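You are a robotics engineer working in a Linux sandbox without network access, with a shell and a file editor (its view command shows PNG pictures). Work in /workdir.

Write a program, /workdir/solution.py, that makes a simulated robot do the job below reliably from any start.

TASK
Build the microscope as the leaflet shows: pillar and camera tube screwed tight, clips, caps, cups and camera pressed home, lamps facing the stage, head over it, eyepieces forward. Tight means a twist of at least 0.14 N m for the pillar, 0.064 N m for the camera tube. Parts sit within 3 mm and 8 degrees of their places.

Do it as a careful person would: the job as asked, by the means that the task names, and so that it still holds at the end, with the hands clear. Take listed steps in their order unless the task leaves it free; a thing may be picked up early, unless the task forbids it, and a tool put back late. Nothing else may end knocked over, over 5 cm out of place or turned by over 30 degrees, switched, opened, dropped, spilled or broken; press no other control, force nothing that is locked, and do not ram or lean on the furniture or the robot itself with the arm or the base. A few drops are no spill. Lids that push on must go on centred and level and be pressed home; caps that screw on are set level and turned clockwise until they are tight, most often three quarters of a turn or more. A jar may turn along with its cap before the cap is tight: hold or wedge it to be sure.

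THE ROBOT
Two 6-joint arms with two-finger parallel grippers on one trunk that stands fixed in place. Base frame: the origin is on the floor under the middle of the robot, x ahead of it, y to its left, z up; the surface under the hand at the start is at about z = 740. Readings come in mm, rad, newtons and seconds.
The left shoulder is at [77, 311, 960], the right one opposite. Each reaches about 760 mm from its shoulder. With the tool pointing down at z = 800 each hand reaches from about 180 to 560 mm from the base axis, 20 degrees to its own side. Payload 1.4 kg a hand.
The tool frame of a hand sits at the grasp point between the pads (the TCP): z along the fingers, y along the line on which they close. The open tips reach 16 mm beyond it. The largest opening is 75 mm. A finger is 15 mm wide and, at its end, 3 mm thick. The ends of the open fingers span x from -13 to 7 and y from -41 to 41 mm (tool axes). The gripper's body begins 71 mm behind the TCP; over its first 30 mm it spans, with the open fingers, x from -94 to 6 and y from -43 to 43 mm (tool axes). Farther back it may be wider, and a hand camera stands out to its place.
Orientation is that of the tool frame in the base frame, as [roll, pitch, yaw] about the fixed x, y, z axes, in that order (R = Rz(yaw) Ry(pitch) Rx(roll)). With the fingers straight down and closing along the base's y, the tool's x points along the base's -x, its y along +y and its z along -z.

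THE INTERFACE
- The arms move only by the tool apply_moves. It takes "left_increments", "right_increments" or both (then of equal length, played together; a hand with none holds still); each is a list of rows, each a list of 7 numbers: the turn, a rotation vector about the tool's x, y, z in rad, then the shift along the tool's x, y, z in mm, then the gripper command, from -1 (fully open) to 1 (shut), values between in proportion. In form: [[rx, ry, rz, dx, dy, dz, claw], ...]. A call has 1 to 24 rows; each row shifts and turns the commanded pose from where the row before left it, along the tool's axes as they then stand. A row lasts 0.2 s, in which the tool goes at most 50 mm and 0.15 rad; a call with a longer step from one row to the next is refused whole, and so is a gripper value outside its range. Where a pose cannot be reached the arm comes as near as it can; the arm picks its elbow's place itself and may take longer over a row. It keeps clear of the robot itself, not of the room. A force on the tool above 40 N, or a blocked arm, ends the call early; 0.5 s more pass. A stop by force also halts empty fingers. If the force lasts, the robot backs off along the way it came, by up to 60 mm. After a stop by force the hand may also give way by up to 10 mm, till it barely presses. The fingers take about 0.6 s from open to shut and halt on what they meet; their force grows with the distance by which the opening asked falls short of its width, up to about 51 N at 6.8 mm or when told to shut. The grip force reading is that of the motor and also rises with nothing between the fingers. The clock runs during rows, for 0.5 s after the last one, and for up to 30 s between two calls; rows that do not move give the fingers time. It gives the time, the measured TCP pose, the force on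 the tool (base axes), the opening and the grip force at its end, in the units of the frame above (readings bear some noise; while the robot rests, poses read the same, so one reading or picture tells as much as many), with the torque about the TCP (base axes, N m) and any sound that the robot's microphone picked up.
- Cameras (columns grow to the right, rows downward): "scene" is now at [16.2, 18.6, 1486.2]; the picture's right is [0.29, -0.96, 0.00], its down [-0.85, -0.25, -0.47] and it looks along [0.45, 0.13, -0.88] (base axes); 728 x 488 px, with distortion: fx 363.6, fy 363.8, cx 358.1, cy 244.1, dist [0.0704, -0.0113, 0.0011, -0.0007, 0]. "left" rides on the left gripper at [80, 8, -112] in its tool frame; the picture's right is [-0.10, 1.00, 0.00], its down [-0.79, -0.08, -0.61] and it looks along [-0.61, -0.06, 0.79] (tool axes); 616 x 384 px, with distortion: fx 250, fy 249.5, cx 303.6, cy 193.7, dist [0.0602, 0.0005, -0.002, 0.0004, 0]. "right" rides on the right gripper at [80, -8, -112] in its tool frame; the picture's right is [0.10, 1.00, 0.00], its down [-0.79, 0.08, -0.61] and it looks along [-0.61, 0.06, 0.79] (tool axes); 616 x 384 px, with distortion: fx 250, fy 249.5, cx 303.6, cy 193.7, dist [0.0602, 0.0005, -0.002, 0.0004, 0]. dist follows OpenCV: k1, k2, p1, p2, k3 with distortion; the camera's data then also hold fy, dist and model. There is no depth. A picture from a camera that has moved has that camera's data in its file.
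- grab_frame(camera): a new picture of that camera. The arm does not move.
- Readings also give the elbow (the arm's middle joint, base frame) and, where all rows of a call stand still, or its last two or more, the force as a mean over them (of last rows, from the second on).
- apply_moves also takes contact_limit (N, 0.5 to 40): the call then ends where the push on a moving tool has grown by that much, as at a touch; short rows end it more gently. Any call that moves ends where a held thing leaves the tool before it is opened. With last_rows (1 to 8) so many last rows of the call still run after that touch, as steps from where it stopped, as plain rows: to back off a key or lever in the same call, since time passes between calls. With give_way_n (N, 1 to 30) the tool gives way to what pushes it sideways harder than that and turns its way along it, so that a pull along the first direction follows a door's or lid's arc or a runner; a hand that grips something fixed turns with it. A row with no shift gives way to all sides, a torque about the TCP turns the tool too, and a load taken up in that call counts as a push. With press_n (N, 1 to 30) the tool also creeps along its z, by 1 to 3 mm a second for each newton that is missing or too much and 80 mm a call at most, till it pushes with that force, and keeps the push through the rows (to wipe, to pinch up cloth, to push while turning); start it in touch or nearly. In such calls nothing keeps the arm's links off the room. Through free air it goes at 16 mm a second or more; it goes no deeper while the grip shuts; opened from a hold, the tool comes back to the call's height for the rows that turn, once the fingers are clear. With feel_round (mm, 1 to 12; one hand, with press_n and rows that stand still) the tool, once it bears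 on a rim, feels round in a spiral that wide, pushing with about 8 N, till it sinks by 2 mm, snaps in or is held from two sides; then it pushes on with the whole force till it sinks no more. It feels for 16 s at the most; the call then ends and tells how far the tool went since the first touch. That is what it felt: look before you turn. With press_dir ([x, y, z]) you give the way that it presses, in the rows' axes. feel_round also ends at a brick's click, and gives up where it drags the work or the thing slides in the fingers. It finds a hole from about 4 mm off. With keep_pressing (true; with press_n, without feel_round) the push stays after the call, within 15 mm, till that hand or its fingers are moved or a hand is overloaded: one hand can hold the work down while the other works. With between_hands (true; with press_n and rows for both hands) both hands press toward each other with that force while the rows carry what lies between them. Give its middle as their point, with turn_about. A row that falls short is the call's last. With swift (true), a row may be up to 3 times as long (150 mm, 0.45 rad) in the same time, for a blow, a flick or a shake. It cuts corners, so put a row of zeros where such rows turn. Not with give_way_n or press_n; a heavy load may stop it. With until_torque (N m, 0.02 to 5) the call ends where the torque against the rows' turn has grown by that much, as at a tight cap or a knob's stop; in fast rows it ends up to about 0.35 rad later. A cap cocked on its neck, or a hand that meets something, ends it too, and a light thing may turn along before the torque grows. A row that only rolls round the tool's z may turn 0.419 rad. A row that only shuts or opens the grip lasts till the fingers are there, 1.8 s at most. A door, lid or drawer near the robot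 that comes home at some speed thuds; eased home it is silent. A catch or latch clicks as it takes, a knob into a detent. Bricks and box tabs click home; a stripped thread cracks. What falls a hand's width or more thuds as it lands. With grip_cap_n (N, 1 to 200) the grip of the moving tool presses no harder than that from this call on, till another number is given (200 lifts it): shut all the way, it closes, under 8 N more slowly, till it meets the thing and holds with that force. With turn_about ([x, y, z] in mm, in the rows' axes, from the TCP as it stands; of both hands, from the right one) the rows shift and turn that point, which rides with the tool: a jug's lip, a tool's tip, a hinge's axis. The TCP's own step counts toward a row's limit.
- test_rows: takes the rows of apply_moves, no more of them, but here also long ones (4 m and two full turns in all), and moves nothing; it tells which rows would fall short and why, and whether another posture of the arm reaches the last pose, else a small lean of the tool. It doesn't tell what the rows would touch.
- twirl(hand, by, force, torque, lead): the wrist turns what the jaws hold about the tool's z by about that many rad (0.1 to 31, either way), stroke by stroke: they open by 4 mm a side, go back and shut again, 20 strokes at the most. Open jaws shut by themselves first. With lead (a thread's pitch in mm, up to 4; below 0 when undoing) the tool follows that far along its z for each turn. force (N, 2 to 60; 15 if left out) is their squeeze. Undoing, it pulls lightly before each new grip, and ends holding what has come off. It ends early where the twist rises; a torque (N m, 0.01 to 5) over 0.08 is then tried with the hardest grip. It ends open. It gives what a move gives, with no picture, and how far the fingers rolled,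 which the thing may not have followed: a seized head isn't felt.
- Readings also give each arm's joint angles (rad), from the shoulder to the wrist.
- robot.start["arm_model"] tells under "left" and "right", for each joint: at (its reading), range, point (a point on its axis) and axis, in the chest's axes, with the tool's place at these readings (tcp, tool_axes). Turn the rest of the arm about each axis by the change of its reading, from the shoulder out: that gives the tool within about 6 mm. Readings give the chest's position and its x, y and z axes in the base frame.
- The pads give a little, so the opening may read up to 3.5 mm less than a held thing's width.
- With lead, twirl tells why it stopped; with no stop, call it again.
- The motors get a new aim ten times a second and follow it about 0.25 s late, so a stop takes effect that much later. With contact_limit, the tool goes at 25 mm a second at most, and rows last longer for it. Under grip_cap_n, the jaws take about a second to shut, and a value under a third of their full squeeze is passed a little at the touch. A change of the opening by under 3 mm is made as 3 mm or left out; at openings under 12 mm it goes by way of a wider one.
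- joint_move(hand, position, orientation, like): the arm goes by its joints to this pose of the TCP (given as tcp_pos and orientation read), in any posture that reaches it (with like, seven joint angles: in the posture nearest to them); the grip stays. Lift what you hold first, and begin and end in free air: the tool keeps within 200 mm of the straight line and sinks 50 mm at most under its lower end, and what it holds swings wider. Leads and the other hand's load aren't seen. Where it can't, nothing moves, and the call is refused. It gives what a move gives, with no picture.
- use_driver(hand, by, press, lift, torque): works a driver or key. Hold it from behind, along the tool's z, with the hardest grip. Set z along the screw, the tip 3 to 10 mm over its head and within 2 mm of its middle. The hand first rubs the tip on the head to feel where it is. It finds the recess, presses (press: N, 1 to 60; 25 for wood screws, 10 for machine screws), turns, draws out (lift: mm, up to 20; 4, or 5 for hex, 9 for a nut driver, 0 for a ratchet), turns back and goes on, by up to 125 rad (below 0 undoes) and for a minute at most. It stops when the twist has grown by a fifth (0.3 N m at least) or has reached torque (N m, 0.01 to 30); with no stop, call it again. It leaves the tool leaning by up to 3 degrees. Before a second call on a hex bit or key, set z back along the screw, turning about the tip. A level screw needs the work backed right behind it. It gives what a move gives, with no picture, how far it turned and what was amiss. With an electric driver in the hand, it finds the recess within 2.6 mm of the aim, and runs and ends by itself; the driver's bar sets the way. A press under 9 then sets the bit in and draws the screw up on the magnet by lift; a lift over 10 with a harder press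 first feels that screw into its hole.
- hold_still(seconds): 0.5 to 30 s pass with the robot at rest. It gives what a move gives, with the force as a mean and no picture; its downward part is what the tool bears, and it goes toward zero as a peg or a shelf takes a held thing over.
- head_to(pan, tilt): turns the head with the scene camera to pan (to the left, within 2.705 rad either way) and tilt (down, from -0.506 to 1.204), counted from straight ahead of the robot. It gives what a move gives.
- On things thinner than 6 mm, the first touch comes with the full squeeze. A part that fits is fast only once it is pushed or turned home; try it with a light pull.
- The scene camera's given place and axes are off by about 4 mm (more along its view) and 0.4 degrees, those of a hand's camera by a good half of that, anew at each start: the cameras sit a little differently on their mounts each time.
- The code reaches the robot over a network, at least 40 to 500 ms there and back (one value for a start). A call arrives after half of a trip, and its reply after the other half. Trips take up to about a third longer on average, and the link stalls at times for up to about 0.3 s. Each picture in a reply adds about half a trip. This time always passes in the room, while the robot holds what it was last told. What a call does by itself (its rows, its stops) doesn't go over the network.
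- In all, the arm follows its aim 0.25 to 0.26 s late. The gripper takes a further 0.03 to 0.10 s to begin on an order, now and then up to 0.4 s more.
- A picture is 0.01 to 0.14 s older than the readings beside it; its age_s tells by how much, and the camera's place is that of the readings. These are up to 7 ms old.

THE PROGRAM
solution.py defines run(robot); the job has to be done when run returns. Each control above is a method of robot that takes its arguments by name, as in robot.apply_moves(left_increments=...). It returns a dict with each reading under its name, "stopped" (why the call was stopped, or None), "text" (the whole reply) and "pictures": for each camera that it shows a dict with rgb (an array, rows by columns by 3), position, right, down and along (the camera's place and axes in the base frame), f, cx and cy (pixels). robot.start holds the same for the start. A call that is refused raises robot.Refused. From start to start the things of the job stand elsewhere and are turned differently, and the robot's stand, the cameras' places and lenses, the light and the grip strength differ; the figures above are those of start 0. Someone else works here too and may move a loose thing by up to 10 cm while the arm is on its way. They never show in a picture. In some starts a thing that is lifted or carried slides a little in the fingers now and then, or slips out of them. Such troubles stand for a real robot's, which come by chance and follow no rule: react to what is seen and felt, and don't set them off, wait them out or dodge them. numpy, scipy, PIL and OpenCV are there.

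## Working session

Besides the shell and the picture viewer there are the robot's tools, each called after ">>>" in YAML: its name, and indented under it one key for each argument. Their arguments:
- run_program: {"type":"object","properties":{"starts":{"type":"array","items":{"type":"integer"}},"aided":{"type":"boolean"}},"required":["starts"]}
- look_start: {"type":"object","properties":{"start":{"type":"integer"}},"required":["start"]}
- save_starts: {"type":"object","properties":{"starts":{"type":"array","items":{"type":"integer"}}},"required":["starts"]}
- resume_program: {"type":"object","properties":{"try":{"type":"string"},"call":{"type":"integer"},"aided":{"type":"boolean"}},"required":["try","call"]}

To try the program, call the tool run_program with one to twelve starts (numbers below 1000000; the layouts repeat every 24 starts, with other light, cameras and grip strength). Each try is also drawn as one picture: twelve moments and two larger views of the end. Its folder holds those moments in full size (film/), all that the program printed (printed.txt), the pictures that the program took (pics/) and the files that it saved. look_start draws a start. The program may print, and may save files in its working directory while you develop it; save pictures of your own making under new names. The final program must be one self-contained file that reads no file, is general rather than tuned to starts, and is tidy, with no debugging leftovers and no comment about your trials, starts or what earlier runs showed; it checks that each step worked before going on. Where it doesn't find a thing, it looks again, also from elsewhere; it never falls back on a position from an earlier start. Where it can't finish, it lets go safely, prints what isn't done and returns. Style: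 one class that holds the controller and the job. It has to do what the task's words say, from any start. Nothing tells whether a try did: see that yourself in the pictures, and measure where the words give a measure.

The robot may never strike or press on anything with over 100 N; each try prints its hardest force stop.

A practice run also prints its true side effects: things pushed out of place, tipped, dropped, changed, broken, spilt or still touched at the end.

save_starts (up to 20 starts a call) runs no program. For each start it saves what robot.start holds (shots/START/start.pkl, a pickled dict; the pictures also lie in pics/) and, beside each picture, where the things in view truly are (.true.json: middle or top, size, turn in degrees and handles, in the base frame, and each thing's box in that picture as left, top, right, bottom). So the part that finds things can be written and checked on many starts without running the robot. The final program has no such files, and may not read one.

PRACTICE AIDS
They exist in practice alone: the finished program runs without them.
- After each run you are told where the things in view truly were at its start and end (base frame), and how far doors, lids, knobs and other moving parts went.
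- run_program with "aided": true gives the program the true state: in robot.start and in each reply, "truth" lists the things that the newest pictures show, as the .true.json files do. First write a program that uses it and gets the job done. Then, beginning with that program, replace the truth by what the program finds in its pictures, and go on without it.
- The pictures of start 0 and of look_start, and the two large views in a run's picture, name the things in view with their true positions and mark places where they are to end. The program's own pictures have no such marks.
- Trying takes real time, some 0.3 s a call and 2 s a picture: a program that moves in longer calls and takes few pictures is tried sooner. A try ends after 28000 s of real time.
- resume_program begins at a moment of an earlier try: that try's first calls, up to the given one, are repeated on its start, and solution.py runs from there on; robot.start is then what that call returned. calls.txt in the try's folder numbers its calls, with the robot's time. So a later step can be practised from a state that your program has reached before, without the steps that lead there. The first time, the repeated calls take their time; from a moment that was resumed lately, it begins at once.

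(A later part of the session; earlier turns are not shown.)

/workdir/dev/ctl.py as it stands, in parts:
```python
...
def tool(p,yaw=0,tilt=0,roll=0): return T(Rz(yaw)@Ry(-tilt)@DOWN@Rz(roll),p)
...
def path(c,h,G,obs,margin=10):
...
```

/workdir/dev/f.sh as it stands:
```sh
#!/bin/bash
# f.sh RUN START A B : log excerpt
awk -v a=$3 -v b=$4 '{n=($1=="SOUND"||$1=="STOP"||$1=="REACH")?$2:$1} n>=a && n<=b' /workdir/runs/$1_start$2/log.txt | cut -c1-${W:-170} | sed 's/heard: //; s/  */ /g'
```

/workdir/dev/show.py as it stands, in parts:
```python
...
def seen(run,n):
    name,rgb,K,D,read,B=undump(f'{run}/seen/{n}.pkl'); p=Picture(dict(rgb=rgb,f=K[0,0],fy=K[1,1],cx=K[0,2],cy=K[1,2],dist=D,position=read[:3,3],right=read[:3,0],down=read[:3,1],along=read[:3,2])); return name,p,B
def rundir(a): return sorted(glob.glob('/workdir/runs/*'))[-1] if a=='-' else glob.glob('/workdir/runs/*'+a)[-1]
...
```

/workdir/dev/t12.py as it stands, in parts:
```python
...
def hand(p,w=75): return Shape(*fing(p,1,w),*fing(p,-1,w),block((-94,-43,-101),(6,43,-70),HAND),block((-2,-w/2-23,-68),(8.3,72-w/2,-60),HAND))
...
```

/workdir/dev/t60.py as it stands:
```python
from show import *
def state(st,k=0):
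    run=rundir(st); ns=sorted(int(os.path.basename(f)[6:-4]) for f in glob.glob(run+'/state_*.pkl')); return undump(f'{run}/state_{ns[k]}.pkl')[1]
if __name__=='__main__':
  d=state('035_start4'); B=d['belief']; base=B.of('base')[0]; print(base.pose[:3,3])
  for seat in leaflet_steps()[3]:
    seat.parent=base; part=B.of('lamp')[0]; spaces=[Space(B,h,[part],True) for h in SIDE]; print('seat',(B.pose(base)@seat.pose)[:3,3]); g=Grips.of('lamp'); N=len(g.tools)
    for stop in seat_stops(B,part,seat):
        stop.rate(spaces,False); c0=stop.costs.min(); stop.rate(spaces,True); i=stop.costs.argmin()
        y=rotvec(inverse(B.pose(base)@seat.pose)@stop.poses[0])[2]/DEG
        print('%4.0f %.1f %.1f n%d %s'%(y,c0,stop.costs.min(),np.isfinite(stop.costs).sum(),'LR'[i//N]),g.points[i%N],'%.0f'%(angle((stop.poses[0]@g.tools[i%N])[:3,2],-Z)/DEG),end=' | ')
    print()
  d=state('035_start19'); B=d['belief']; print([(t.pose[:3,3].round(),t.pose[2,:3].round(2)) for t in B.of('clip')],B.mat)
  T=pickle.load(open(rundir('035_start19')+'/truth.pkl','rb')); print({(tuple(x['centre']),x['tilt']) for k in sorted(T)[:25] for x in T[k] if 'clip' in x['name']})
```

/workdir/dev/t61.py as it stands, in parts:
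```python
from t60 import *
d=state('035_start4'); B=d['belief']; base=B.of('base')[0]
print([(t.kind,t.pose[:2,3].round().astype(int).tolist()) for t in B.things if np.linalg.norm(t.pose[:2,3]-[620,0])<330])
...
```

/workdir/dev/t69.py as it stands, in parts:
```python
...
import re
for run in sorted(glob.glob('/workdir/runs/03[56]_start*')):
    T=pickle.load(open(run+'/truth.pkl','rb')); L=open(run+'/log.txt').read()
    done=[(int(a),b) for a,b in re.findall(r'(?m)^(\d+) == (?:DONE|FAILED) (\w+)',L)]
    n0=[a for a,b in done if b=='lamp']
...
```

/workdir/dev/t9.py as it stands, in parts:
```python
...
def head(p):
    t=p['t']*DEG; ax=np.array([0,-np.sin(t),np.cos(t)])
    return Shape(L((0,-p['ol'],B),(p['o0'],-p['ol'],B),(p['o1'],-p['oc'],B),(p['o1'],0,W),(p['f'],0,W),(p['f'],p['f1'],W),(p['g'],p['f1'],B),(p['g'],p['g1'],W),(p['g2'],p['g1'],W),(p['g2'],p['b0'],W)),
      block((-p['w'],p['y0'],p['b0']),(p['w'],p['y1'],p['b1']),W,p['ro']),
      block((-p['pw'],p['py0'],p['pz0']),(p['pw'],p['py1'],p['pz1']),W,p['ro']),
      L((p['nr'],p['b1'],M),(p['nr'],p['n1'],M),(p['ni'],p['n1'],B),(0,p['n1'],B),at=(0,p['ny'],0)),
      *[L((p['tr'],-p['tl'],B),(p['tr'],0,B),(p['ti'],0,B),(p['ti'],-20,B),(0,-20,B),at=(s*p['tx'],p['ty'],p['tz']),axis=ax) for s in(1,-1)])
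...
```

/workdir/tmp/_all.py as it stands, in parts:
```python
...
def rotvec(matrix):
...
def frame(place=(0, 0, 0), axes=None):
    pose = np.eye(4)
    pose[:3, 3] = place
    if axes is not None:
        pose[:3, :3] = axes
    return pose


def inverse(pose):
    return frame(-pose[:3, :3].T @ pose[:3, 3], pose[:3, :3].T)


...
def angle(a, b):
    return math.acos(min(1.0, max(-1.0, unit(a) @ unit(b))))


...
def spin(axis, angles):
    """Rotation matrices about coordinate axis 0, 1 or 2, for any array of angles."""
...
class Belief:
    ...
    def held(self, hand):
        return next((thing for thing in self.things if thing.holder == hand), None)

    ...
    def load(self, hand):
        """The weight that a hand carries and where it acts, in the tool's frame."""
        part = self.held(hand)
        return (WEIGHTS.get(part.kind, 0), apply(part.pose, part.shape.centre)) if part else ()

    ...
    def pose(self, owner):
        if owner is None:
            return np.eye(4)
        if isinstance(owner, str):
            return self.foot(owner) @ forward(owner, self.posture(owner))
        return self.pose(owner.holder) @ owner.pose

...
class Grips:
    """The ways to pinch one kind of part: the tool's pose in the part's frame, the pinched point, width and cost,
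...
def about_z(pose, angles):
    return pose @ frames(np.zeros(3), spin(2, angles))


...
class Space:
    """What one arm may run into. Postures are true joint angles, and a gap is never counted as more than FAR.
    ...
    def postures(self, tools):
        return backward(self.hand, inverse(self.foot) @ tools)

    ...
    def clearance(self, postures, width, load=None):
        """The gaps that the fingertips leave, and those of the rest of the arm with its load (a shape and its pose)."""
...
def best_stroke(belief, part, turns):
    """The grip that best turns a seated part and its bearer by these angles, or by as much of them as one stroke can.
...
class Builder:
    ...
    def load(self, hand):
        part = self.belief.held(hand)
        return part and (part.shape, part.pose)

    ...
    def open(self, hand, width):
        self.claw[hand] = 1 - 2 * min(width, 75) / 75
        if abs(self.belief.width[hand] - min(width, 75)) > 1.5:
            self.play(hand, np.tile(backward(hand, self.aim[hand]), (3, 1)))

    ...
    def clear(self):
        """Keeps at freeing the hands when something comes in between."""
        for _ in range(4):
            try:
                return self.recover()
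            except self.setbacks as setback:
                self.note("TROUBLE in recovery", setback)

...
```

```bash
cd /workdir; grep -n -E "lamp" runs/036_start13/log.txt | grep -E "plan|confirm|stroke|TROUBLE|DONE|FAILED" | cut -c1-150 | cut -d: -f2- | head -50; dev/f.sh 036 13 1990 2200 | grep -v -E "review|push|watch|poised" | head -40
```

```text
862 plan lamp 4.86 ((left 60.00))
1023 TROUBLE the lamp does not go in
1037 plan lamp 5.65 ((left 3.33) (left 44.63))
1059 plan lamp 2.13 ((left 44.88))
1096 confirm lamp 0.83 [-0.3  1.5  0.2] tilt 3.54 yaw 0.26
1096 == DONE lamp 
1096 plan lamp 4.93 ((left 81.94))
1164 confirm lamp 0.79 [-0.4  0.4  2.1] tilt 4.63 yaw 0.78 ~[0. 0. 0.] t0/0 y12.0 z760.0
1167 confirm lamp 0.83 [-0.3  0.7  2.3] tilt 4.68 yaw 1.00
1167 == DONE lamp 
2062 TROUBLE no hand can turn the lamp
2062 TROUBLE no hand can turn the lamp
2062 TROUBLE no hand can turn the lamp
2062 TROUBLE no hand can turn the lamp
2062 TROUBLE no hand can turn the lamp
2062 TROUBLE no hand can turn the lamp
2062 TROUBLE no hand can turn the lamp
2062 TROUBLE no hand can turn the lamp
2062 == FAILED lamp no hand can turn the lamp
 SOUND 1997 snap snap
2001 confirm cup 0.86 [-0.5 0.5 0.2] tilt 2.11 yaw 0.00 ~[ 0.8 -0.4 -0.1] t30/29 y6.0 z941.0
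2001 == DONE cup 
2001 == SAVED cup clock 3544 cpu 231 real 4202
2001 plan cup 1.44 ((right 61.72))
2019 grasp cup [-0.4 0.2 0.3|0.0 -0.2 0.0] 21.10 32.90
2021 held None 21.10
2024 held 0.83 30.60
2034 dipped 4.60 [-0.6 -1.2 1.4]
 SOUND 2042 snap snap
2046 confirm cup 0.82 [0.1 0. 0.3] tilt 3.07 yaw 0.00 ~[ 0.5 -0.9 -0.1] t31/31 y9.0 z941.0
2046 == DONE cup 
2046 == SAVED cup clock 3618 cpu 233 real 4308
2053 bearing lamp 45.51 45.51 0.00
2053 bearing lamp 12.25 15.44 324.00
2053 bearing clip 36.25 36.25 0.00
2053 bearing clip -31.45 -6.87 99.00
2060 bearing lamp 63.61 64.47 351.00
2060 bearing lamp 22.52 22.52 0.00
2060 bearing clip 38.91 38.94 9.00
2060 bearing clip -5.41 3.99 81.00
2060 inspected ((head -29.73) (arm 7.53) (lamp 3.64) (lamp -5.08) (clip 11.83) (clip -1.03))
2060 TROUBLE no hand can press the clip home
2062 TROUBLE no hand can press the clip home
2062 TROUBLE no hand can press the clip home
2062 TROUBLE no hand can press the clip home
2062 TROUBLE no hand can press the clip home
2062 TROUBLE no hand can press the clip home
2062 TROUBLE no hand can press the clip home
2062 TROUBLE no hand can press the clip home
2062 == FAILED clip no hand can press the clip home
2062 == SAVED clip clock 3664 cpu 239 real 4343
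2062 TROUBLE no hand can turn the lamp
2062 TROUBLE no hand can turn the lamp
2062 TROUBLE no hand can turn the lamp
2062 TROUBLE no hand can turn the lamp
2062 TROUBLE no hand can turn the lamp
2062 TROUBLE no hand can turn the lamp
2062 TROUBLE no hand can turn the lamp
2062 TROUBLE no hand can turn the lamp
```

```bash
cd /workdir; grep -E "TROUBLE|DONE|FAILED|plan|thud" runs/036_start18/log.txt | cut -c1-130 | tail -32
```

```text
423 plan clip 7.85 ((left 59.98))
591 == DONE clip 
591 plan lamp 4.53 ((left 59.99))
644 == DONE lamp 
644 plan lamp 11.69 ((left 37.63) (right 86.02))
670 plan lamp 8.29 ((right 86.02))
759 == DONE lamp 
759 plan pillar 1.19 ((left 74.98))
908 == DONE pillar 
908 plan sleeve 1.05 ((left 60.07))
946 == DONE sleeve 
946 plan arm 4.92 ((left 52.50))
1024 == DONE arm 
1024 plan cap 7.74 ((right 52.50) (left 44.99))
1060 plan cap 1.43 ((left 45.00))
1105 == DONE cap 
1105 plan head 5.47 ((right 52.68))
1210 == DONE head 
1210 plan tube 1.36 ((left 52.46))
1365 == DONE tube 
1384 == DONE head 
1384 plan camera 0.92 ((left 46.50))
1438 == DONE camera 
1438 plan eyepiece 0.88 ((right 69.92))
1480 == DONE eyepiece 
1480 plan eyepiece 0.85 ((right 69.69))
1519 == DONE eyepiece 
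1519 plan cup 1.41 ((right 51.76))
1653 TROUBLE the cup does not go in
1671 plan cup 1.18 ((left 57.32))
1741 TROUBLE the eyepiece is not seen where it was
1758 plan cup 1.19 ((left 50.83))
```

```bash
cd /workdir; W=150 dev/f.sh 036 18 1519 1760 | grep -v -E "poised|push 1|review scene" | head -70
```

```text
1519 MOVED eyepiece 0.48 0.64 [3.8 3.7 -1.7|-4.3 9.5 -2.6] ~[-0.9 0.4 -0.4] t2/1 y-91.0 z884.0
1519 confirm eyepiece 0.78 [-1.7 -1.7 -2.7] tilt 12.02 yaw 0.04
1519 == DONE eyepiece 
1519 == SAVED eyepiece clock 2956 cpu 270 real 3635
1519 plan cup 1.41 ((right 51.76))
1524 review right (0.86) ~[ 1.8 -2.8 -0.3] t1/0 y34.0 z747.0
1526 review right (0.85) ~[ 1.9 -2.8 -0.3] t1/0 y34.0 z747.0
1532 grasp cup [0.4 -0.2 -0.5|-0.1 -0.2 -0.2] 22.10 32.90
1534 review right (None) ~[ 1.9 -2.3 -0.9] t1/0 y36.0 z769.0
1534 held None 21.30
1537 review right (0.78 0.00) ~[ 2.6 1.8 -1.3] t22/31 y-84.0 z940.0
1537 held 0.78 31.00
1542 watch (0.66 0.61) (0.57 0.62) [-1. -0.6 10.6] ~[ 0.9 -0.1 -0.5] t22/21 y86.0 z972.0
1550 dipped 4.60 [-0.7 1.1 4.8]
1551 push 3 [-0.2 2.2 5.4] [-2.1 -1.4 3.9]
1554 watch (0.77) (0.80) [-0.7 1.5 6.6] ~[ 1.2 -0.2 -0.1] t24/23 y86.0 z969.0
1559 dipped 4.60 [-0.2 -0.1 4.5]
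1560 push 3 [0.4 0.3 4.4] [-1.8 -0.6 4.7]
1566 watch (0.72 0.71) (0.64 0.56) [-0.8 2.8 10.1] ~[ 0.5 -0.2 0.9] t25/23 y86.0 z971.0
1573 dipped 4.60 [1.4 0.4 4.7]
1574 push 3 [ 1.2 -0. 4.7] [-3.2 -0.6 4.5]
1580 watch (0.75) (0.76) [ 2.3 -1.5 6.7] ~[ 0.8 -0.8 0.5] t26/25 y85.0 z968.0
1587 dipped 4.60 [ 0.1 -0.8 4.2]
1588 push 3 [-0.2 -1. 4. ] [-1.9 2.4 6. ]
1594 watch (0.70 0.82) (0.59 0.65) [-0.3 3.2 10.7] ~[-0.4 -1.5 0.5] t26/24 y85.0 z972.0
1602 dipped 4.60 [-1.5 1.7 6.1]
1603 push 3 [-1.6 1.8 6.6] [-3.4 -1.8 3.5]
1606 watch (0.68) (0.54) [-2.7 2.4 8. ] ~[ 0. -0.8 0.6] t27/26 y84.0 z968.0
1613 dipped 4.60 [-2.7 0.5 6.5]
1614 push 3 [-3.1 0.9 7.1] [-2.3 0.6 5.7]
1618 watch (0.69 0.64) (0.67 0.74) [-0.3 1. 8.2] ~[ 0.6 -2.5 0.1] t28/26 y84.0 z968.0
1624 dipped 4.60 [-2.2 1.2 7.8]
1625 push 3 [-1.5 0.5 7.5] [-3.8 -1.1 2.3]
1628 watch (0.69) (0.66) [-0.4 1.1 7.9] ~[ 0.8 -1.5 0.7] t28/26 y84.0 z967.0
1633 dipped 4.60 [-1.9 0.2 7.7]
1634 push 3 [-1.4 -0.5 7.6] [-2.5 -0.5 4.9]
1641 watch (0.67 0.65) (0.53 0.82) [0.5 1.1 8.6] ~[-0.1 -1.3 0.8] t28/26 y84.0 z967.0
1649 dipped 4.60 [-1.5 0.1 8.5]
1650 push 3 [-1.4 0.7 8.8] [-3. -2.7 2.5]
1653 TROUBLE the cup does not go in
1660 review right (0.86) ~[-0.6 -2.1 -0.2] t1/3 y135.0 z768.0
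1660 held 0.86 31.00
1666 down [0.1 1.0 1.5|0.3 -0.1 0.1]
1669 review right (0.85) ~[-0.6 -2. -0.6] t2/0 y135.0 z747.0
1671 plan cup 1.18 ((left 57.32))
1675 review left (0.65) ~[-0.5 -2.7 -0.4] t1/0 y135.0 z747.0
1678 review left (0.73) ~[-0.4 -2.4 -0.5] t0/0 y135.0 z747.0
1684 grasp cup [-0.3 0.4 0.5|0.4 0.0 0.1] 22.30 32.90
1687 review left (None) ~[ 0.9 -2.1 -2.4] t0/1 y135.0 z770.0
1687 held None 21.80
1690 review left (0.80 0.45) ~[ 2.4 0.6 -2.1] t27/31 y-92.0 z940.0
1690 held 0.80 31.80
1694 watch (0.74 0.72) (None 0.35) [-0.9 -2.9 10.5] ~[ 1. -1.1 1.6] t25/26 y-155.0 z968.0
1704 dipped 4.60 [1.5 4.9 7. ]
1705 push 3 [0.9 4.7 7.2] [-0.4 0.1 5. ]
1708 watch (0.66) (0.49) [-1.6 4.7 8.3] ~[ 1.1 -1.3 1. ] t28/26 y-156.0 z969.0
1719 dipped 4.60 [1.7 2.4 4.6]
1720 push 3 [2.8 2.8 4.8] [-1.8 -0.2 4.2]
1725 watch (0.84 0.53) (0.00 0.71) [2.3 0.7 6.9] ~[ 0.6 -1.5 0.9] t27/26 y-156.0 z967.0
1735 dipped 4.60 [3.1 1.5 5.2]
1736 push 3 [4.1 1.1 5. ] [-0.8 0.6 4.8]
1741 watch (0.80) (0.00) [ 2.1 2.4 10.2] ~[ 1.1 -0.7 0.4] t28/25 y-155.0 z971.0
1741 TROUBLE the eyepiece is not seen where it was
1748 review left (0.87) ~[-0.3 -2.1 -0.5] t0/3 y133.0 z768.0
1748 held 0.87 31.90
1753 down [-1.5 1.2 0.9|0.4 0.4 0.0]
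1756 review left (0.75) ~[-0.8 -1.9 -0.6] t2/0 y133.0 z747.0
1758 plan cup 1.19 ((left 50.83))
```

```bash
cd /workdir; W=150 dev/f.sh 036 13 862 1170 | grep -E "plan|grasp|held|watch|push 3|lower|TROUBLE|confirm" | head -48
```

```text
862 confirm clip 0.25 [-0.6 -0.1 -0. ] tilt 0.46 yaw 0.43
862 plan lamp 4.86 ((left 60.00))
878 grasp lamp [-0.3 0.1 -0.5|-0.7 0.3 0.3] 13.60 14.60
880 held 0.73 13.60
884 held 0.80 13.60
886 watch (0.77) (0.56) [-0.3 2.7 16.5] ~[-0.1 2.4 -0.4] t0/1 y60.0 z805.0
892 push 3 [0.2 1. 0.7] [ 1.4 -1.4 2.4]
894 watch (0.81) (0.74) [-3. 9.7 -0.7] ~[-9.1 7.3 -0.9] t0/1 y60.0 z788.0
908 push 3 [ 2.5 0.8 10.5] [ 0.8 -1.1 4.5]
912 watch (0.80) (0.60) [ 5.5 0.3 14.1] ~[-7.9 10.3 -0.9] t1/1 y56.0 z803.0
919 push 3 [ 1.8 0.5 10.8] [ 0.4 -0.3 5.1]
932 push 3 [ 2.7 -0.5 10.7] [ 0.6 -0.3 3.9]
936 watch (0.80) (0.63) [ 1.1 -3.5 13.6] ~[-6.8 9.8 -0. ] t1/1 y57.0 z802.0
948 push 3 [ 4. 0.6 11.1] [-0.8 -1.6 3.9]
962 push 3 [ 3.3 -0.1 11. ] [ 0.3 -0.5 4.8]
968 watch (0.81) (0.64) [ 3.1 -3.8 13.3] ~[-6.4 9.9 -0.3] t1/1 y57.0 z802.0
982 push 3 [ 1.7 -0.3 9.8] [-5.9 5. 4.1]
993 push 3 [ 2.4 -0.1 10. ] [ 1.3 -2.6 4.7]
999 watch (0.80) (0.62) [ 2.8 -7.9 14.1] ~[-6.1 9.7 0.6] t1/1 y57.0 z802.0
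1018 push 3 [ 3.9 -1.8 9.7] [ 1.3 -3.3 5.4]
1023 TROUBLE the lamp does not go in
1029 held 0.77 13.60
1037 plan lamp 5.65 ((left 3.33) (left 44.63))
1047 grasp lamp [-0.3 0.0 -0.7|0.3 -0.2 -0.1] 13.60 14.60
1049 held 0.80 13.60
1053 held 0.79 13.60
1059 plan lamp 2.13 ((left 44.88))
1072 grasp lamp [0.7 -0.4 -0.1|0.5 0.5 0.3] 13.30 14.60
1074 held 0.80 13.30
1079 held 0.77 13.30
1081 watch (0.78) (0.83) [ 2.2 1.4 16.7] ~[-1.7 0.4 0.2] t1/1 y63.0 z805.0
1089 push 3 [-1.1 2.5 1.9] [-2.2 3.2 1.7]
1090 watch (0.79) (0.80) [-0.8 1.5 1.3] ~[-1.9 0.1 0.8] t1/2 y63.0 z789.0
1091 lowered 2.00 [-0.4 1.6 -1.1] [-0.2 0.6 1.8]
1092 push 3.00 [-0.1 1.7 -0.3] [-3.5 2.4 4.6]
1096 confirm lamp 0.83 [-0.3 1.5 0.2] tilt 3.54 yaw 0.26
1096 plan lamp 4.93 ((left 81.94))
1110 grasp lamp [-0.0 -0.0 -0.4|0.2 0.3 -0.2] 15.60 17.00
1112 held 0.81 15.60
1116 held 0.79 15.60
1121 watch (0.80 0.77) (0.55 0.40) [-1.6 0.5 16.6] ~[-4.4 0.3 0.4] t1/2 y-41.0 z804.0
1128 push 3 [ 1.3 2.7 11.8] [2.8 1.1 2.4]
1137 push 3 [ 1.5 1. 12.3] [-0.5 0. 3.8]
1144 watch (0.80 0.79) (0.61 0.82) [ 4.8 4.5 14. ] ~[-0.9 -0. -0. ] t0/0 y-41.0 z802.0
1151 push 3 [-1.2 0.8 3.4] [-0.7 -0.1 2.9]
1153 watch (0.79 0.79) (0.74 0.81) [-0.6 0.7 3.1] ~[-1. 1.1 0.4] t0/1 y-39.0 z791.0
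1157 lowered 5.00 [ 1.5 -0.4 2.2] [-4.5 0.7 4.2]
1158 lowered 8.00 [ 2. -1.4 2.5] [-1.9 0.8 7.7]
```

```bash
cd /workdir; grep -E "TROUBLE|thud" runs/036_start3/log.txt | cut -c1-130 | uniq | head -20; W=150 dev/f.sh 036 3 1804 1990 | grep -E "stroke|grasp|swivel|confirm|TROUBLE|retrace|STRAIN" | head -50
```

```text
167 TROUBLE the plate has been moved
   SOUND 372 heard: thud thud
372 TROUBLE the right arm stopped: stopped in row 24 (right hand): the held thing left the tool; the commanded pose is now the mea
1395 TROUBLE something is in the way of the camera
1655 TROUBLE the eyepiece does not go in
1804 TROUBLE no hand can turn the clip
1806 TROUBLE no hand can turn the clip
1849 TROUBLE something is in the way at the head
1857 TROUBLE the left arm cannot reach
1884 TROUBLE something is in the way at the head
1932 TROUBLE no hand can turn the clip
1934 TROUBLE no hand can turn the clip
1804 TROUBLE no hand can turn the clip
1806 TROUBLE no hand can turn the clip
1806 TROUBLE no hand can turn the clip
1806 TROUBLE no hand can turn the clip
1806 TROUBLE no hand can turn the clip
1806 TROUBLE no hand can turn the clip
1806 TROUBLE no hand can turn the clip
1806 TROUBLE no hand can turn the clip
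1806 stroke lamp left [-6.3 0. ] 1.00 33.59 [-0. -0. 13.5]
1817 grasp lamp [-0.3 -0.5 -0.2|0.1 -0.1 -0.0] 13.30 14.60
1818 swivel [-6.2 0. ] [-5.6 0. ] -0.07
1822 confirm lamp 0.74 [ 0.4 1. -0.4] tilt 4.71 yaw 0.98
1822 stroke head left [0.9 8.9] 1.00 31.36 [ 0. -3. 46.]
1826 retrace head 0.32 0.46 -9.00
1827 retrace head 0.17 0.40 -9.00
1843 STRAINED (4.00 52.00 14.00 -31.00 49.00 -3.00)
1845 retrace head 0.15 0.30 -18.00
1848 STRAINED (0.00 45.00 21.00 -23.00 20.00 -0.00)
1849 TROUBLE something is in the way at the head
1852 stroke head left [0.8 8.9] 1.00 44.98 [-37. -38.5 42. ]
1856 retrace head 0.40 0.57 27.00
1857 retrace head 0.32 0.50 -45.00
1857 TROUBLE the left arm cannot reach
1859 stroke head left [-32.7 12.3] 1.00 31.16 [-0. -3. 46.]
1863 retrace head 0.31 0.51 -45.00
1878 STRAINED (-5.00 49.00 9.00 -29.00 27.00 -18.00)
1880 retrace head 0.27 0.35 -45.00
1883 STRAINED (-0.00 58.00 11.00 -59.00 25.00 0.00)
1884 TROUBLE something is in the way at the head
1887 stroke head right [ 3. 14.4] 1.00 74.59 [ 37. -38.5 42. ]
1890 retrace head 0.38 0.57 36.00
1891 retrace head 0.39 0.62 -63.00
1898 grasp head [0.4 -0.3 -0.1|-0.4 0.1 -0.4] 35.90 36.00
1899 swivel [28.9 22.1] [29.2 21.9] 0.27
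1903 confirm head 0.61 [ 0.9 0.5 -0.7] tilt 1.20 yaw 0.58 ~[-0.5 0.2 0.8] t1/1 y-97.0 z862.0
1903 stroke head right [-0.6 1.2] 1.00 74.54 [ 37. -38.5 42. ]
1912 grasp head [0.6 -0.8 -1.7|-0.4 0.2 0.1] 35.90 36.00
1913 swivel [-1.3 1.6] [-0.7 0.8] 0.00
1914 swivel [-1.3 1.6] [-1.4 1.7] 0.06
1918 confirm head 0.60 [ 0.9 0.6 -0.8] tilt 1.15 yaw 0.03 ~[-1. -0.6 0.9] t1/1 y-97.0 z862.0
1932 TROUBLE no hand can turn the clip
1934 TROUBLE no hand can turn the clip
1934 TROUBLE no hand can turn the clip
1934 TROUBLE no hand can turn the clip
1934 TROUBLE no hand can turn the clip
1934 TROUBLE no hand can turn the clip
1934 TROUBLE no hand can turn the clip
1934 TROUBLE no hand can turn the clip
1934 TROUBLE no hand can turn the clip
1934 TROUBLE no hand can turn the clip
```

```bash
cd /workdir; W=150 dev/f.sh 036 6 1754 1990 | grep -E "stroke|grasp|swivel|confirm|TROUBLE|retrace|STRAIN" | head -40;  W=150 dev/f.sh 036 2 1040 1110 | head -40
```

```text
1754 stroke lamp left [-5.9 0. ] 1.00 26.28 [-0. -0. 13.5]
1768 grasp lamp [0.0 0.5 -0.8|-0.3 0.5 -0.1] 13.60 14.60
1769 swivel [-5.6 0. ] [-5.5 0. ] -0.09
1773 confirm lamp 0.81 [-0.2 0.6 0.2] tilt 4.57 yaw 0.92
1773 stroke lamp right [5.2 0. ] 1.00 58.69 [ 0. 0. 13.5]
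1780 retrace arm 0.37 0.38 9.00
1782 retrace arm 0.21 0.32 45.00
1786 grasp lamp [0.1 -0.4 -0.9|0.1 0.1 0.4] 13.80 14.60
1787 swivel [5.7 0. ] [5.2 0. ] 0.09
1791 retrace arm 0.29 0.36 54.00
1791 confirm lamp 0.79 [ 0.2 1. -0. ] tilt 5.41 yaw -2.64 ~[0. 0. 0.] t0/0 y-87.0 z760.0
1794 confirm lamp 0.76 [ 0.1 0.8 -0.1] tilt 4.84 yaw -2.28
1794 stroke head left [ 1.8 -5. ] 1.00 31.16 [ 0. -3. 46.]
1800 retrace head 0.49 0.52 9.00
1804 retrace head 0.45 0.45 9.00
1816 grasp head [1.6 -1.6 -3.0|0.0 0.0 0.1] 56.10 56.00
1817 swivel [ 1.7 -5. ] [-3.6 -0.1] -0.13
1818 swivel [ 1.7 -5. ] [-1.7 -2.6] -0.09
1819 swivel [ 1.7 -5. ] [-0.8 -3.2] 0.06
1820 swivel [ 1.7 -5. ] [ 1.3 -4.5] 0.10
1824 confirm head 0.64 [-0.2 0.5 -0.5] tilt 0.47 yaw -0.95 ~[-0.8 0. 1.9] t1/1 y-84.0 z862.0
1824 stroke head left [ 0.9 -2.9] 1.00 31.29 [ 0. -3. 46.]
1845 grasp head [-1.9 0.8 -2.7|1.0 1.5 0.2] 55.90 56.00
1846 swivel [ 1. -2.8] [-1.7 -0.2] -0.08
1847 swivel [ 1. -2.8] [-1.1 -1.1] -0.06
1848 swivel [ 1. -2.8] [ 0.3 -2.2] 0.03
1849 swivel [ 1. -2.8] [ 0.2 -2.2] 0.09
1853 confirm head 0.61 [-0.3 0.5 -0.5] tilt 0.50 yaw -1.37 ~[-1. -0.1 1.8] t1/1 y-84.0 z862.0
1853 stroke head left [ 1.4 -2. ] 1.00 31.29 [ 0. -3. 46.]
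1873 grasp head [0.5 0.4 -1.6|1.0 1.3 0.3] 55.90 56.00
1874 swivel [ 1.3 -2. ] [-0.4 -0.3] -0.06
1875 swivel [ 1.3 -2. ] [-0. -1.] -0.05
1876 swivel [ 1.3 -2. ] [-0.1 -0.9] -0.01
1877 swivel [ 1.3 -2. ] [ 0.6 -1.5] 0.02
1881 confirm head 0.64 [-0.3 0.6 -0.5] tilt 0.40 yaw -1.64 ~[-1. -0.5 1.7] t1/1 y-85.0 z862.0
1881 stroke head left [ 1.6 -1.3] 1.00 31.20 [ 0. -3. 46.]
1903 grasp head [-1.1 2.8 -4.0|0.9 1.5 0.4] 56.10 56.00
1904 swivel [ 1.6 -1.3] [ 0.1 -0. ] -0.03
1905 swivel [ 1.6 -1.3] [ 0.6 -0.4] 0.02
1906 swivel [ 1.6 -1.3] [ 0.6 -0.5] -0.02
1043 watch (0.71 0.82) (None 0.57) [ -2.9 -3.2 157.5] ~[-0.3 0.1 1.5] t2/2 y37.0 z961.0
1045 poised [0. 0.] [-0.4 1.0 0.6|-0.0 0.1 -0.0]
1046 dipped 158 [ 0.7 0.3 153.6]
1047 push 3 [ -1.2 -1.9 139. ] [-1.7 2.3 -1.8]
1049 watch (0.86 0.80) (None 0.56) [ -0.7 -0.8 139.8] ~[0. 0.4 1.6] t0/1 y35.0 z943.0
1052 lowered 2.00 [ -0.4 -0.4 101.9] [1.4 0. 0.8]
1053 lowered 2.00 [-0.7 -0.4 66.6] [ 1.2 -0.2 0.7]
1054 lowered 2.00 [-0.4 -0.2 33.9] [-0.1 0.7 1.5]
1055 lowered 2.00 [-0.9 -0.2 0.3] [0.7 0.3 3.1]
1056 push 3.00 [-0.5 0.6 1.1] [0.1 1.1 4. ]
1057 push 1.00 [-0.5 0.3 -0.2] [-0.6 1. 1.2]
1060 confirm sleeve 0.86 [-0. 0. -0.1] tilt 0.01 yaw 0.00 ~[-0. -0. -0.1] t0/0 y-98.0 z849.0
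1060 == DONE sleeve 
1060 == SAVED sleeve clock 1990 cpu 189 real 2157
1060 plan arm 1.49 ((left 52.60))
1064 review scene (0.81)
1065 review left (0.82) ~[0.6 2. 0.1] t0/0 y-79.0 z763.0
1067 review left (0.80) ~[0.6 2. 0.1] t0/0 y-79.0 z763.0
1070 grasp arm [0.1 -0.2 -0.5|0.2 0.1 -0.1] 43.60 44.40
 STOP 1071 stopped in row 8 (left hand): the held thing left the tool; the commanded pose is now the measured one
1071 TROUBLE the left arm stopped: stopped in row 8 (left hand): the held thing left the tool; the commanded pose is now the measured one
1074 SEARCH False (arm)
1084 find arm 1.15 1.26 True True
1084 SEARCHED () MB 339
1084 == SAVED search clock 2040 cpu 194 real 2203
1084 plan arm 2.16 ((left 45.07))
 STOP 1085 stopped in row 24 (left hand): the force on the tool passed its limit at 40 N (the readings are from after the stop); the commanded pose 
1085 TROUBLE the left arm stopped: stopped in row 24 (left hand): the force on the tool passed its limit at 40 N (the readings are from after the stop
1089 plan arm 3.61 ((left 45.08))
1093 review scene (0.79)
1094 review left (0.71) ~[ 0.5 2.8 -0.1] t0/0 y-81.0 z763.0
1098 review left (0.73) ~[ 0.7 3.1 -0.2] t0/0 y-81.0 z763.0
1105 grasp arm [-1.2 0.5 -0.6|-0.2 -0.4 -0.1] 42.50 44.40
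1107 review left (0.66) ~[1.8 3. 0.1] t1/1 y-81.0 z787.0
1107 held 0.66 42.50
```

```bash
cd /workdir/dev; cat > t70.py <<'EOF'
from show import *
import re
for st,a,b in (('036_start3',1795,1920),('036_start6',1750,1910)):
    run=rundir(st); T=pickle.load(open(run+'/truth.pkl','rb')); out=[]; by=None
    for n in sorted(T):
        bs=[x for x in T[n] if x['name'].endswith('base')]
        if bs: by=bs[0]
        if a<=n<=b:
            d={x['name']:x for x in T[n]}
            if 'microscope head' in d:
                name,p,B=seen(run,n); h=B.of('head')[0]; ar=B.of('arm')[0]
                out.append('%d%s H%s/%.0f A%s/%.0f'%(n,name[0],d['microscope head']['yaw']-by['yaw'],rotvec(inverse(B.of('base')[0].pose)@B.pose(h))[2]/DEG,d['focus arm']['yaw']-by['yaw'] if 'focus arm' in d else '',rotvec(inverse(B.of('base')[0].pose)@B.pose(ar))[2]/DEG))
    print(st,' | '.join(out))
EOF
python t70.py; ls ../runs/036_start3/seen | sort -n | awk -F. '$1>1820 && $1<1850' | tr '\n' ' '; S=420 C=3 python show.py 036_start3 '1826:head' '1827:head' '1845:head'; cp ../tmp/m.png ../tmp/m1.png; S=420 C=3 python show.py 036_start6 '1800:head' '1804:head' '1824:head'; python -c "
import cv2,numpy as np
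a,b=cv2.imread('/workdir/tmp/m1.png'),cv2.imread('/workdir/tmp/m.png'); cv2.imwrite('/workdir/tmp/m.png',np.vstack([a,b]))"
```

```text
036_start3 1795l H-10.0/-10 A-10.0/-9 | 1797l H-10.0/-10 A-10.0/-9 | 1802r H-10.0/-10 A-10.0/-9 | 1804r H-10.0/-10 A-10.0/-9 | 1811s H-10.0/-10 A-10.0/-9 | 1812l H-10.0/-10 A-10.0/-9 | 1814l H-10.0/-10 A-10.0/-9 | 1822l H-10.0/-10 A-9.0/-9 | 1826s H-16.0/-10 A-13.0/-9 | 1827l H-16.0/-10 A-13.0/-9 | 1845l H-17.0/-10 A-14.0/-9 | 1856s H-17.0/20 A-15.0/-11 | 1857l H-17.0/20 A-15.0/-12 | 1862s H-17.0/20 A-15.0/-12 | 1863l H-17.0/-17 A-15.0/-14 | 1880l H-50.0/-17 A-22.0/-14 | 1890s H-52.0/14 A-22.0/-16 | 1891r H-52.0/-51 A-22.0/-22 | 1894r H-52.0/-51 A-22.0/-22 | 1903r H0.0/-1 A-2.0/-1 | 1906s H0.0/-0 A-2.0/-1 | 1907r H0.0/-0 A-2.0/-2 | 1909r H0.0/-0 A-2.0/-2 | 1918r H-1.0/-1 A-2.0/-1
036_start6 1752r H4.0/3 A5.0/5 | 1754r H4.0/3 A5.0/5 | 1761s H4.0/3 A5.0/5 | 1762l H4.0/3 A5.0/5 | 1764l H4.0/3 A5.0/5 | 1773l H4.0/3 A5.0/5 | 1779s H4.0/3 A5.0/5 | 1780r H4.0/3 A5.0/5 | 1782r H4.0/3 A5.0/5 | 1791r H4.0/3 A5.0/5 | 1794r H4.0/3 A5.0/5 | 1799s H7.0/3 A7.0/5 | 1800l H7.0/3 A7.0/5 | 1804l H7.0/3 A7.0/5 | 1824l H2.0/2 A3.0/3 | 1827s H2.0/2 A3.0/3 | 1828l H2.0/2 A3.0/3 | 1833l H2.0/2 A3.0/3 | 1853l H1.0/1 A3.0/2 | 1856s H1.0/1 A3.0/2 | 1857l H1.0/1 A3.0/2 | 1863l H1.0/1 A3.0/2 | 1881l H0.0/-0 A2.0/1 | 1884s H0.0/-0 A2.0/1 | 1885l H0.0/-0 A2.0/1 | 1889l H0.0/-0 A2.0/1
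1822.pkl 1826.pkl 1827.pkl 1845.pkl 
```

View /workdir/tmp/m.png

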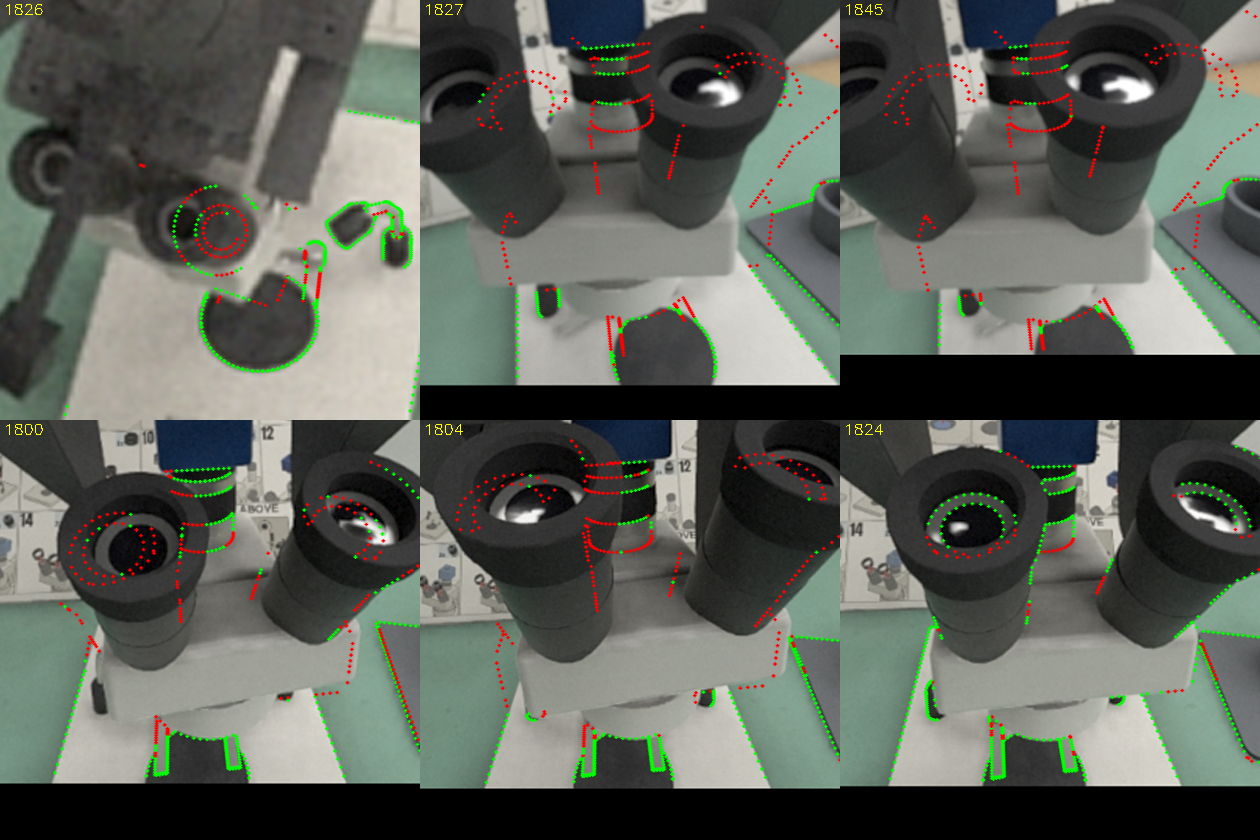

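```bash
cd /workdir/dev; cat > t71.py <<'EOF'
"final head stroke options"
from t60 import *
for run in sorted(glob.glob('/workdir/runs/03[56]_start*')):
    st=os.path.basename(run)
    try: d=state(st,-1)
    except Exception: continue
    B=d['belief']; head=B.of('head')[0]; arm=B.of('arm')[0]
    if not head.seat or not B.of('camera')[0].seat or any(B.held(h) for h in SIDE): continue
    B.failed.clear(); B.read={h:PARK.copy() for h in SIDE}
    head.pose=head.seat.pose; arm.pose=about_z(arm.seat.pose,-5*DEG); out=[]; g=Grips.of('head'); keep=g.costs.copy()
    for k in range(3):
        f=best_stroke(B,head,np.array([1,5])*DEG)
        if not f: break
        leg=f[0]; sp=Space(B,leg.hand,[],True); tool=B.pose(head)@leg.take; w=min(leg.width+leg.spare,75)
        so=Space(B,leg.hand,[head],True)
        c=[min(so.clearance(so.postures(tool@frame(-b*Z)),w)[1:]) for b in (0,35,70)]
        out.append('%s%s t%.0f c%.0f/%.0f/%.0f'%(leg.hand[0],leg.point.round().astype(int).tolist(),angle(tool[:3,2],-Z)/DEG,*c))
        g.costs[(np.abs(np.abs(g.points)-np.abs(leg.point)).sum(1)<1)|((g.widths==56)&(leg.width==56))]=99
    g.costs[:]=keep; print(st,' | '.join(out).replace(', ',','))
EOF
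python t71.py
```

```text
035_start10 l[-37,-38,42] t37 c14/26/30 | r[28,-50,72] t34 c6/11/30 | l[28,-50,72] t26 c6/11/30
035_start11 l[-37,-38,42] t37 c14/26/30 | l[28,-50,72] t26 c6/11/30 | l[28,-50,72] t26 c6/11/30
035_start15 l[0,-3,46] t30 c1/9/7 | l[-37,-38,42] t45 c17/30/30 | l[-28,-50,72] t33 c6/8/30
035_start20 r[37,-38,42] t45 c17/30/30 | l[-28,-50,72] t34 c6/11/30 | r[-28,-50,72] t26 c6/11/30
035_start21 l[-37,-39,42] t53 c18/30/30 | r[28,-50,72] t34 c6/11/30 | r[28,-50,72] t29 c6/14/30
035_start22 l[-37,-38,42] t60 c18/30/30 | l[28,-50,72] t26 c6/11/30 | l[28,-50,72] t26 c6/11/30
035_start23 l[-37,-39,42] t45 c18/30/30 | l[-28,-50,72] t33 c6/7/30 | l[-28,-50,72] t33 c6/11/30
035_start5 l[0,-3,46] t30 c-0/9/7 | r[37,-39,42] t83 c14/30/30 | l[28,-50,72] t33 c6/7/30
035_start9 l[-37,-38,42] t45 c18/30/30 | l[28,-50,72] t26 c6/11/30 | l[28,-50,72] t26 c6/11/30
036_start0 l[0,-3,46] t30 c0/9/7 | l[-37,-38,42] t45 c17/30/30 | l[-28,-50,72] t33 c6/7/30
036_start1 l[0,-3,46] t30 c-0/9/7 | r[37,-38,42] t75 c10/30/30 | l[28,-50,72] t26 c6/11/30
036_start12 l[-37,-38,42] t45 c17/30/30 | l[28,-50,72] t26 c6/10/30 | l[28,-50,72] t26 c6/10/30
036_start13 l[-37,-38,42] t75 c10/30/30 | l[0,7,47] t60 c4/18/30 | l[-28,-50,72] t50 c6/22/30
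036_start16 l[0,-3,46] t30 c0/9/7 | l[-37,-39,42] t45 c17/30/30 | l[28,-50,72] t26 c6/11/30
036_start17 l[0,-3,46] t30 c0/9/7 | l[-37,-38,42] t45 c18/30/30 | l[-28,-50,72] t33 c6/7/30
036_start18 l[0,-3,46] t30 c0/9/15 | l[-37,-38,42] t45 c17/30/30 | l[-28,-50,72] t33 c7/18/30
036_start2 r[37,-38,42] t75 c10/30/30 | r[28,-50,72] t34 c6/11/30 | r[28,-50,72] t29 c6/9/30
036_start3 l[-37,-38,42] t45 c17/30/30 | l[-28,-50,72] t33 c6/7/30 | l[28,-50,72] t26 c6/11/30
036_start6 l[0,-3,46] t30 c0/8/6 | l[-37,-39,42] t37 c14/26/30 | l[28,-50,72] t26 c5/11/30
036_start7 l[-37,-38,42] t38 c15/26/30 | r[28,-50,72] t34 c6/11/30 | l[28,-50,72] t26 c6/11/30
036_start8 l[0,-3,46] t30 c0/9/7 | l[-37,-38,42] t45 c18/30/30 | l[-28,-50,72] t33 c6/7/30
```

```bash
cd /workdir/dev; python - <<'EOF'
from show import *
import re
for st in ('036_start13','035_start5','035_start4'):
    run=rundir(st); T=pickle.load(open(run+'/truth.pkl','rb')); L=open(run+'/log.txt').read()
    done=[(int(a),b) for a,b in re.findall(r'(?m)^(\d+) == (?:DONE|FAILED) (\w+)',L)]
    last=None; out=[]; by=None; cur={}
    for n in sorted(T):
        bs=[x for x in T[n] if x['name'].endswith('base')]
        if bs: by=bs[0]
        for x in T[n]:
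            if 'lamp' in x['name'] and x['tilt']<8 and x['centre'][2]<795 and np.linalg.norm(np.subtract(x['centre'],by['centre'])[:2])<100:
                d=spin(2,-by['yaw']*DEG)@(np.array(x['centre'])-by['centre']); side=int(np.sign(d[0]))
                v=(round((x['yaw']-by['yaw']+180)%360-180),x['tilt'],x['centre'][2])
                if cur.get(side)!=v: out.append('%d%s%+d:%d t%d z%d'%(n,next((b for a,b in done if a>=n),'end')[:3],side,*v)); cur[side]=v
    print(st,' | '.join(out)[:700])
EOF
cd ..; W=140 dev/f.sh 036 3 1370 1400 | head -14;  W=140 dev/f.sh 036 3 1560 1700 | grep -E "plan|grasp|held|watch|push 3|TROUB|MOVED|confirm" | head -30
```

```text
036_start13 893lam-1:48 t1 z788 | 1090lam-1:51 t2 z789 | 1096lam-1:51 t5 z787 | 1152lam+1:-51 t1 z791 | 1164lam-1:52 t5 z787 | 1164lam+1:-49 t5 z790 | 1196pil+1:-50 t6 z790 | 1203pil+1:-51 t6 z790 | 1308pil-1:55 t5 z787 | 1410sle-1:55 t6 z787 | 1470arm-1:56 t6 z787
035_start5 620lam-1:51 t0 z792 | 630lam-1:51 t4 z788 | 683lam-1:51 t4 z787 | 683lam+1:52 t1 z793 | 692lam-1:52 t4 z787 | 692lam+1:51 t5 z787 | 717lam-1:52 t5 z787 | 717lam+1:31 t5 z787 | 745lam-1:53 t5 z787 | 745lam+1:-43 t4 z788 | 753lam+1:-40 t4 z787 | 772lam+1:-49 t5 z787 | 812pil-1:54 t5 z787 | 812pil+1:-48 t4 z787 | 819pil+1:-48 t5 z787 | 924pil-1:56 t6 z787 | 924pil+1:-50 t5 z787 | 1006arm-1:57 t6 z787 | 1044cap+1:-51 t5 z787 | 1191tub+1:-52 t5 z787 | 1238tub+1:-53 t5 z787 | 1277tub+1:-54 t5 z787 | 1357hea+1:-54 t6 z787 | 1359hea+1:-55 t6 z787 | 1464eye+1:-56 t6 z787 | 1616cup+1:-57 t6 z787 | 1661lam-1:51 t5 z788
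035_start4 638lam-1:-160 t0 z791 | 644lam-1:-177 t3 z788 | 664lam-1:83 t4 z788 | 816lam+1:-51 t1 z789 | 824lam+1:-51 t4 z787 | 851pil+1:-51 t5 z787 | 858pil-1:82 t4 z788 | 958pil+1:-54 t5 z787 | 958pil-1:80 t4 z787 | 1053arm+1:-55 t5 z787 | 1053arm-1:79 t4 z787 | 1136hea+1:-55 t6 z787 | 1349tub+1:-56 t6 z787
1373 MOVED camera 0.47 0.61 [-1.8 -10.6 5.4|9.5 -1.7 -1.6]
1373 review right (0.76 0.68) ~[-0.2 0. -0.2] t1/1 y-101.0 z937.0
1373 held 0.76 37.50
1377 watch (0.73 0.74) (0.68 0.81) [10.1 -0.8 14. ] ~[-1.3 0.4 1. ] t1/2 y-98.0 z982.0
1379 STRAINED (21.00 20.00 -2.00 -47.00 -15.00 4.00)
1380 poised [0. 0.] [1.0 3.9 2.1|1.3 -0.7 -0.2]
1384 dipped 6.20 [ 4.2 -0.6 5.9]
1385 push 3 [ 2.9 -1.2 5.3] [ 2.1 -0.8 6.6]
1386 push 1 [ 3. -0.8 5.3] [-1.9 -3.2 2.9]
1391 watch (0.73) (0.64) [ 6.6 0.6 11.1] ~[-1.2 0.3 1.1] t1/1 y-97.0 z979.0
1394 STRAINED (23.00 -0.00 2.00 -56.00 -20.00 5.00)
1395 poised [0. 0.] [-1.5 6.4 0.8|0.6 0.1 0.8]
1395 TROUBLE something is in the way of the camera
1561 watch (0.71 0.09) (0.80 0.76) [-2.6 1.4 22.4] ~[ 2.1 9.5 -1.6] t31/33 y-170.0 z963.0
1570 push 3 [-2. -0.7 19.2] [-4.3 0.3 2.8]
1574 watch (0.70) (0.79) [ 0.4 2.4 22.7] ~[ 1.4 10.2 -0.7] t31/33 y-172.0 z963.0
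1580 push 3 [-2.1 1.3 16.9] [-0.6 0.7 0.9]
1586 watch (0.69 0.09) (0.80 0.74) [-4.1 4.3 24. ] ~[ 3.2 9.4 -0.8] t32/34 y-174.0 z965.0
1600 push 3 [-2.8 0.8 19.5] [-2.5 -1. 3. ]
1604 watch (0.70) (0.79) [ 1. 2.8 22.3] ~[ 3.2 9.1 -0.8] t31/33 y-172.0 z963.0
1611 push 3 [-4. 0.4 19.3] [-2.3 -0.5 2.3]
1617 watch (0.72 0.10) (0.78 0.78) [-1.1 2.7 22.8] ~[ 3.3 9.9 -1.2] t32/34 y-174.0 z964.0
1626 push 3 [-3.7 -0.1 18.8] [-2.9 -1.5 1.8]
1631 watch (0.67) (0.78) [-0.2 1.9 22.2] ~[ 3.9 9.9 -1.2] t31/33 y-174.0 z963.0
1637 push 3 [-1.9 -1.7 18.8] [-2.6 -1.4 2.4]
1643 watch (0.68 0.11) (0.78 0.78) [ 0.7 1.8 23.1] ~[ 3.4 10.1 -1.5] t31/33 y-176.0 z964.0
1651 push 3 [-4.1 -0.4 19.7] [-2.5 -1.2 1.7]
1655 TROUBLE the eyepiece does not go in
1663 held 0.68 27.60
1670 plan eyepiece 0.85 ((right 65.34))
1682 grasp eyepiece [0.2 0.2 -0.1|0.2 0.0 -0.1] 27.60 29.00
1684 MOVED eyepiece 0.69 0.72 [-0.1 0.6 -0.5|3.0 1.6 -0.0]
1684 held 0.79 27.60
1688 held 0.78 27.60
1692 MOVED eyepiece 0.59 0.61 [-3.6 -3.5 -1.3|1.5 -2.5 1.2] ~[-0.2 -0.1 -0.5] t1/1 y-103.0 z884.0
1692 watch (0.64 0.74) (0.70 0.72) [ 1.7 -2.6 26.7] ~[-0.7 -0.2 0.8] t33/33 y131.0 z961.0
1700 push 3 [ 1.5 -0. 12.3] [-0.3 1.7 1.8]
```

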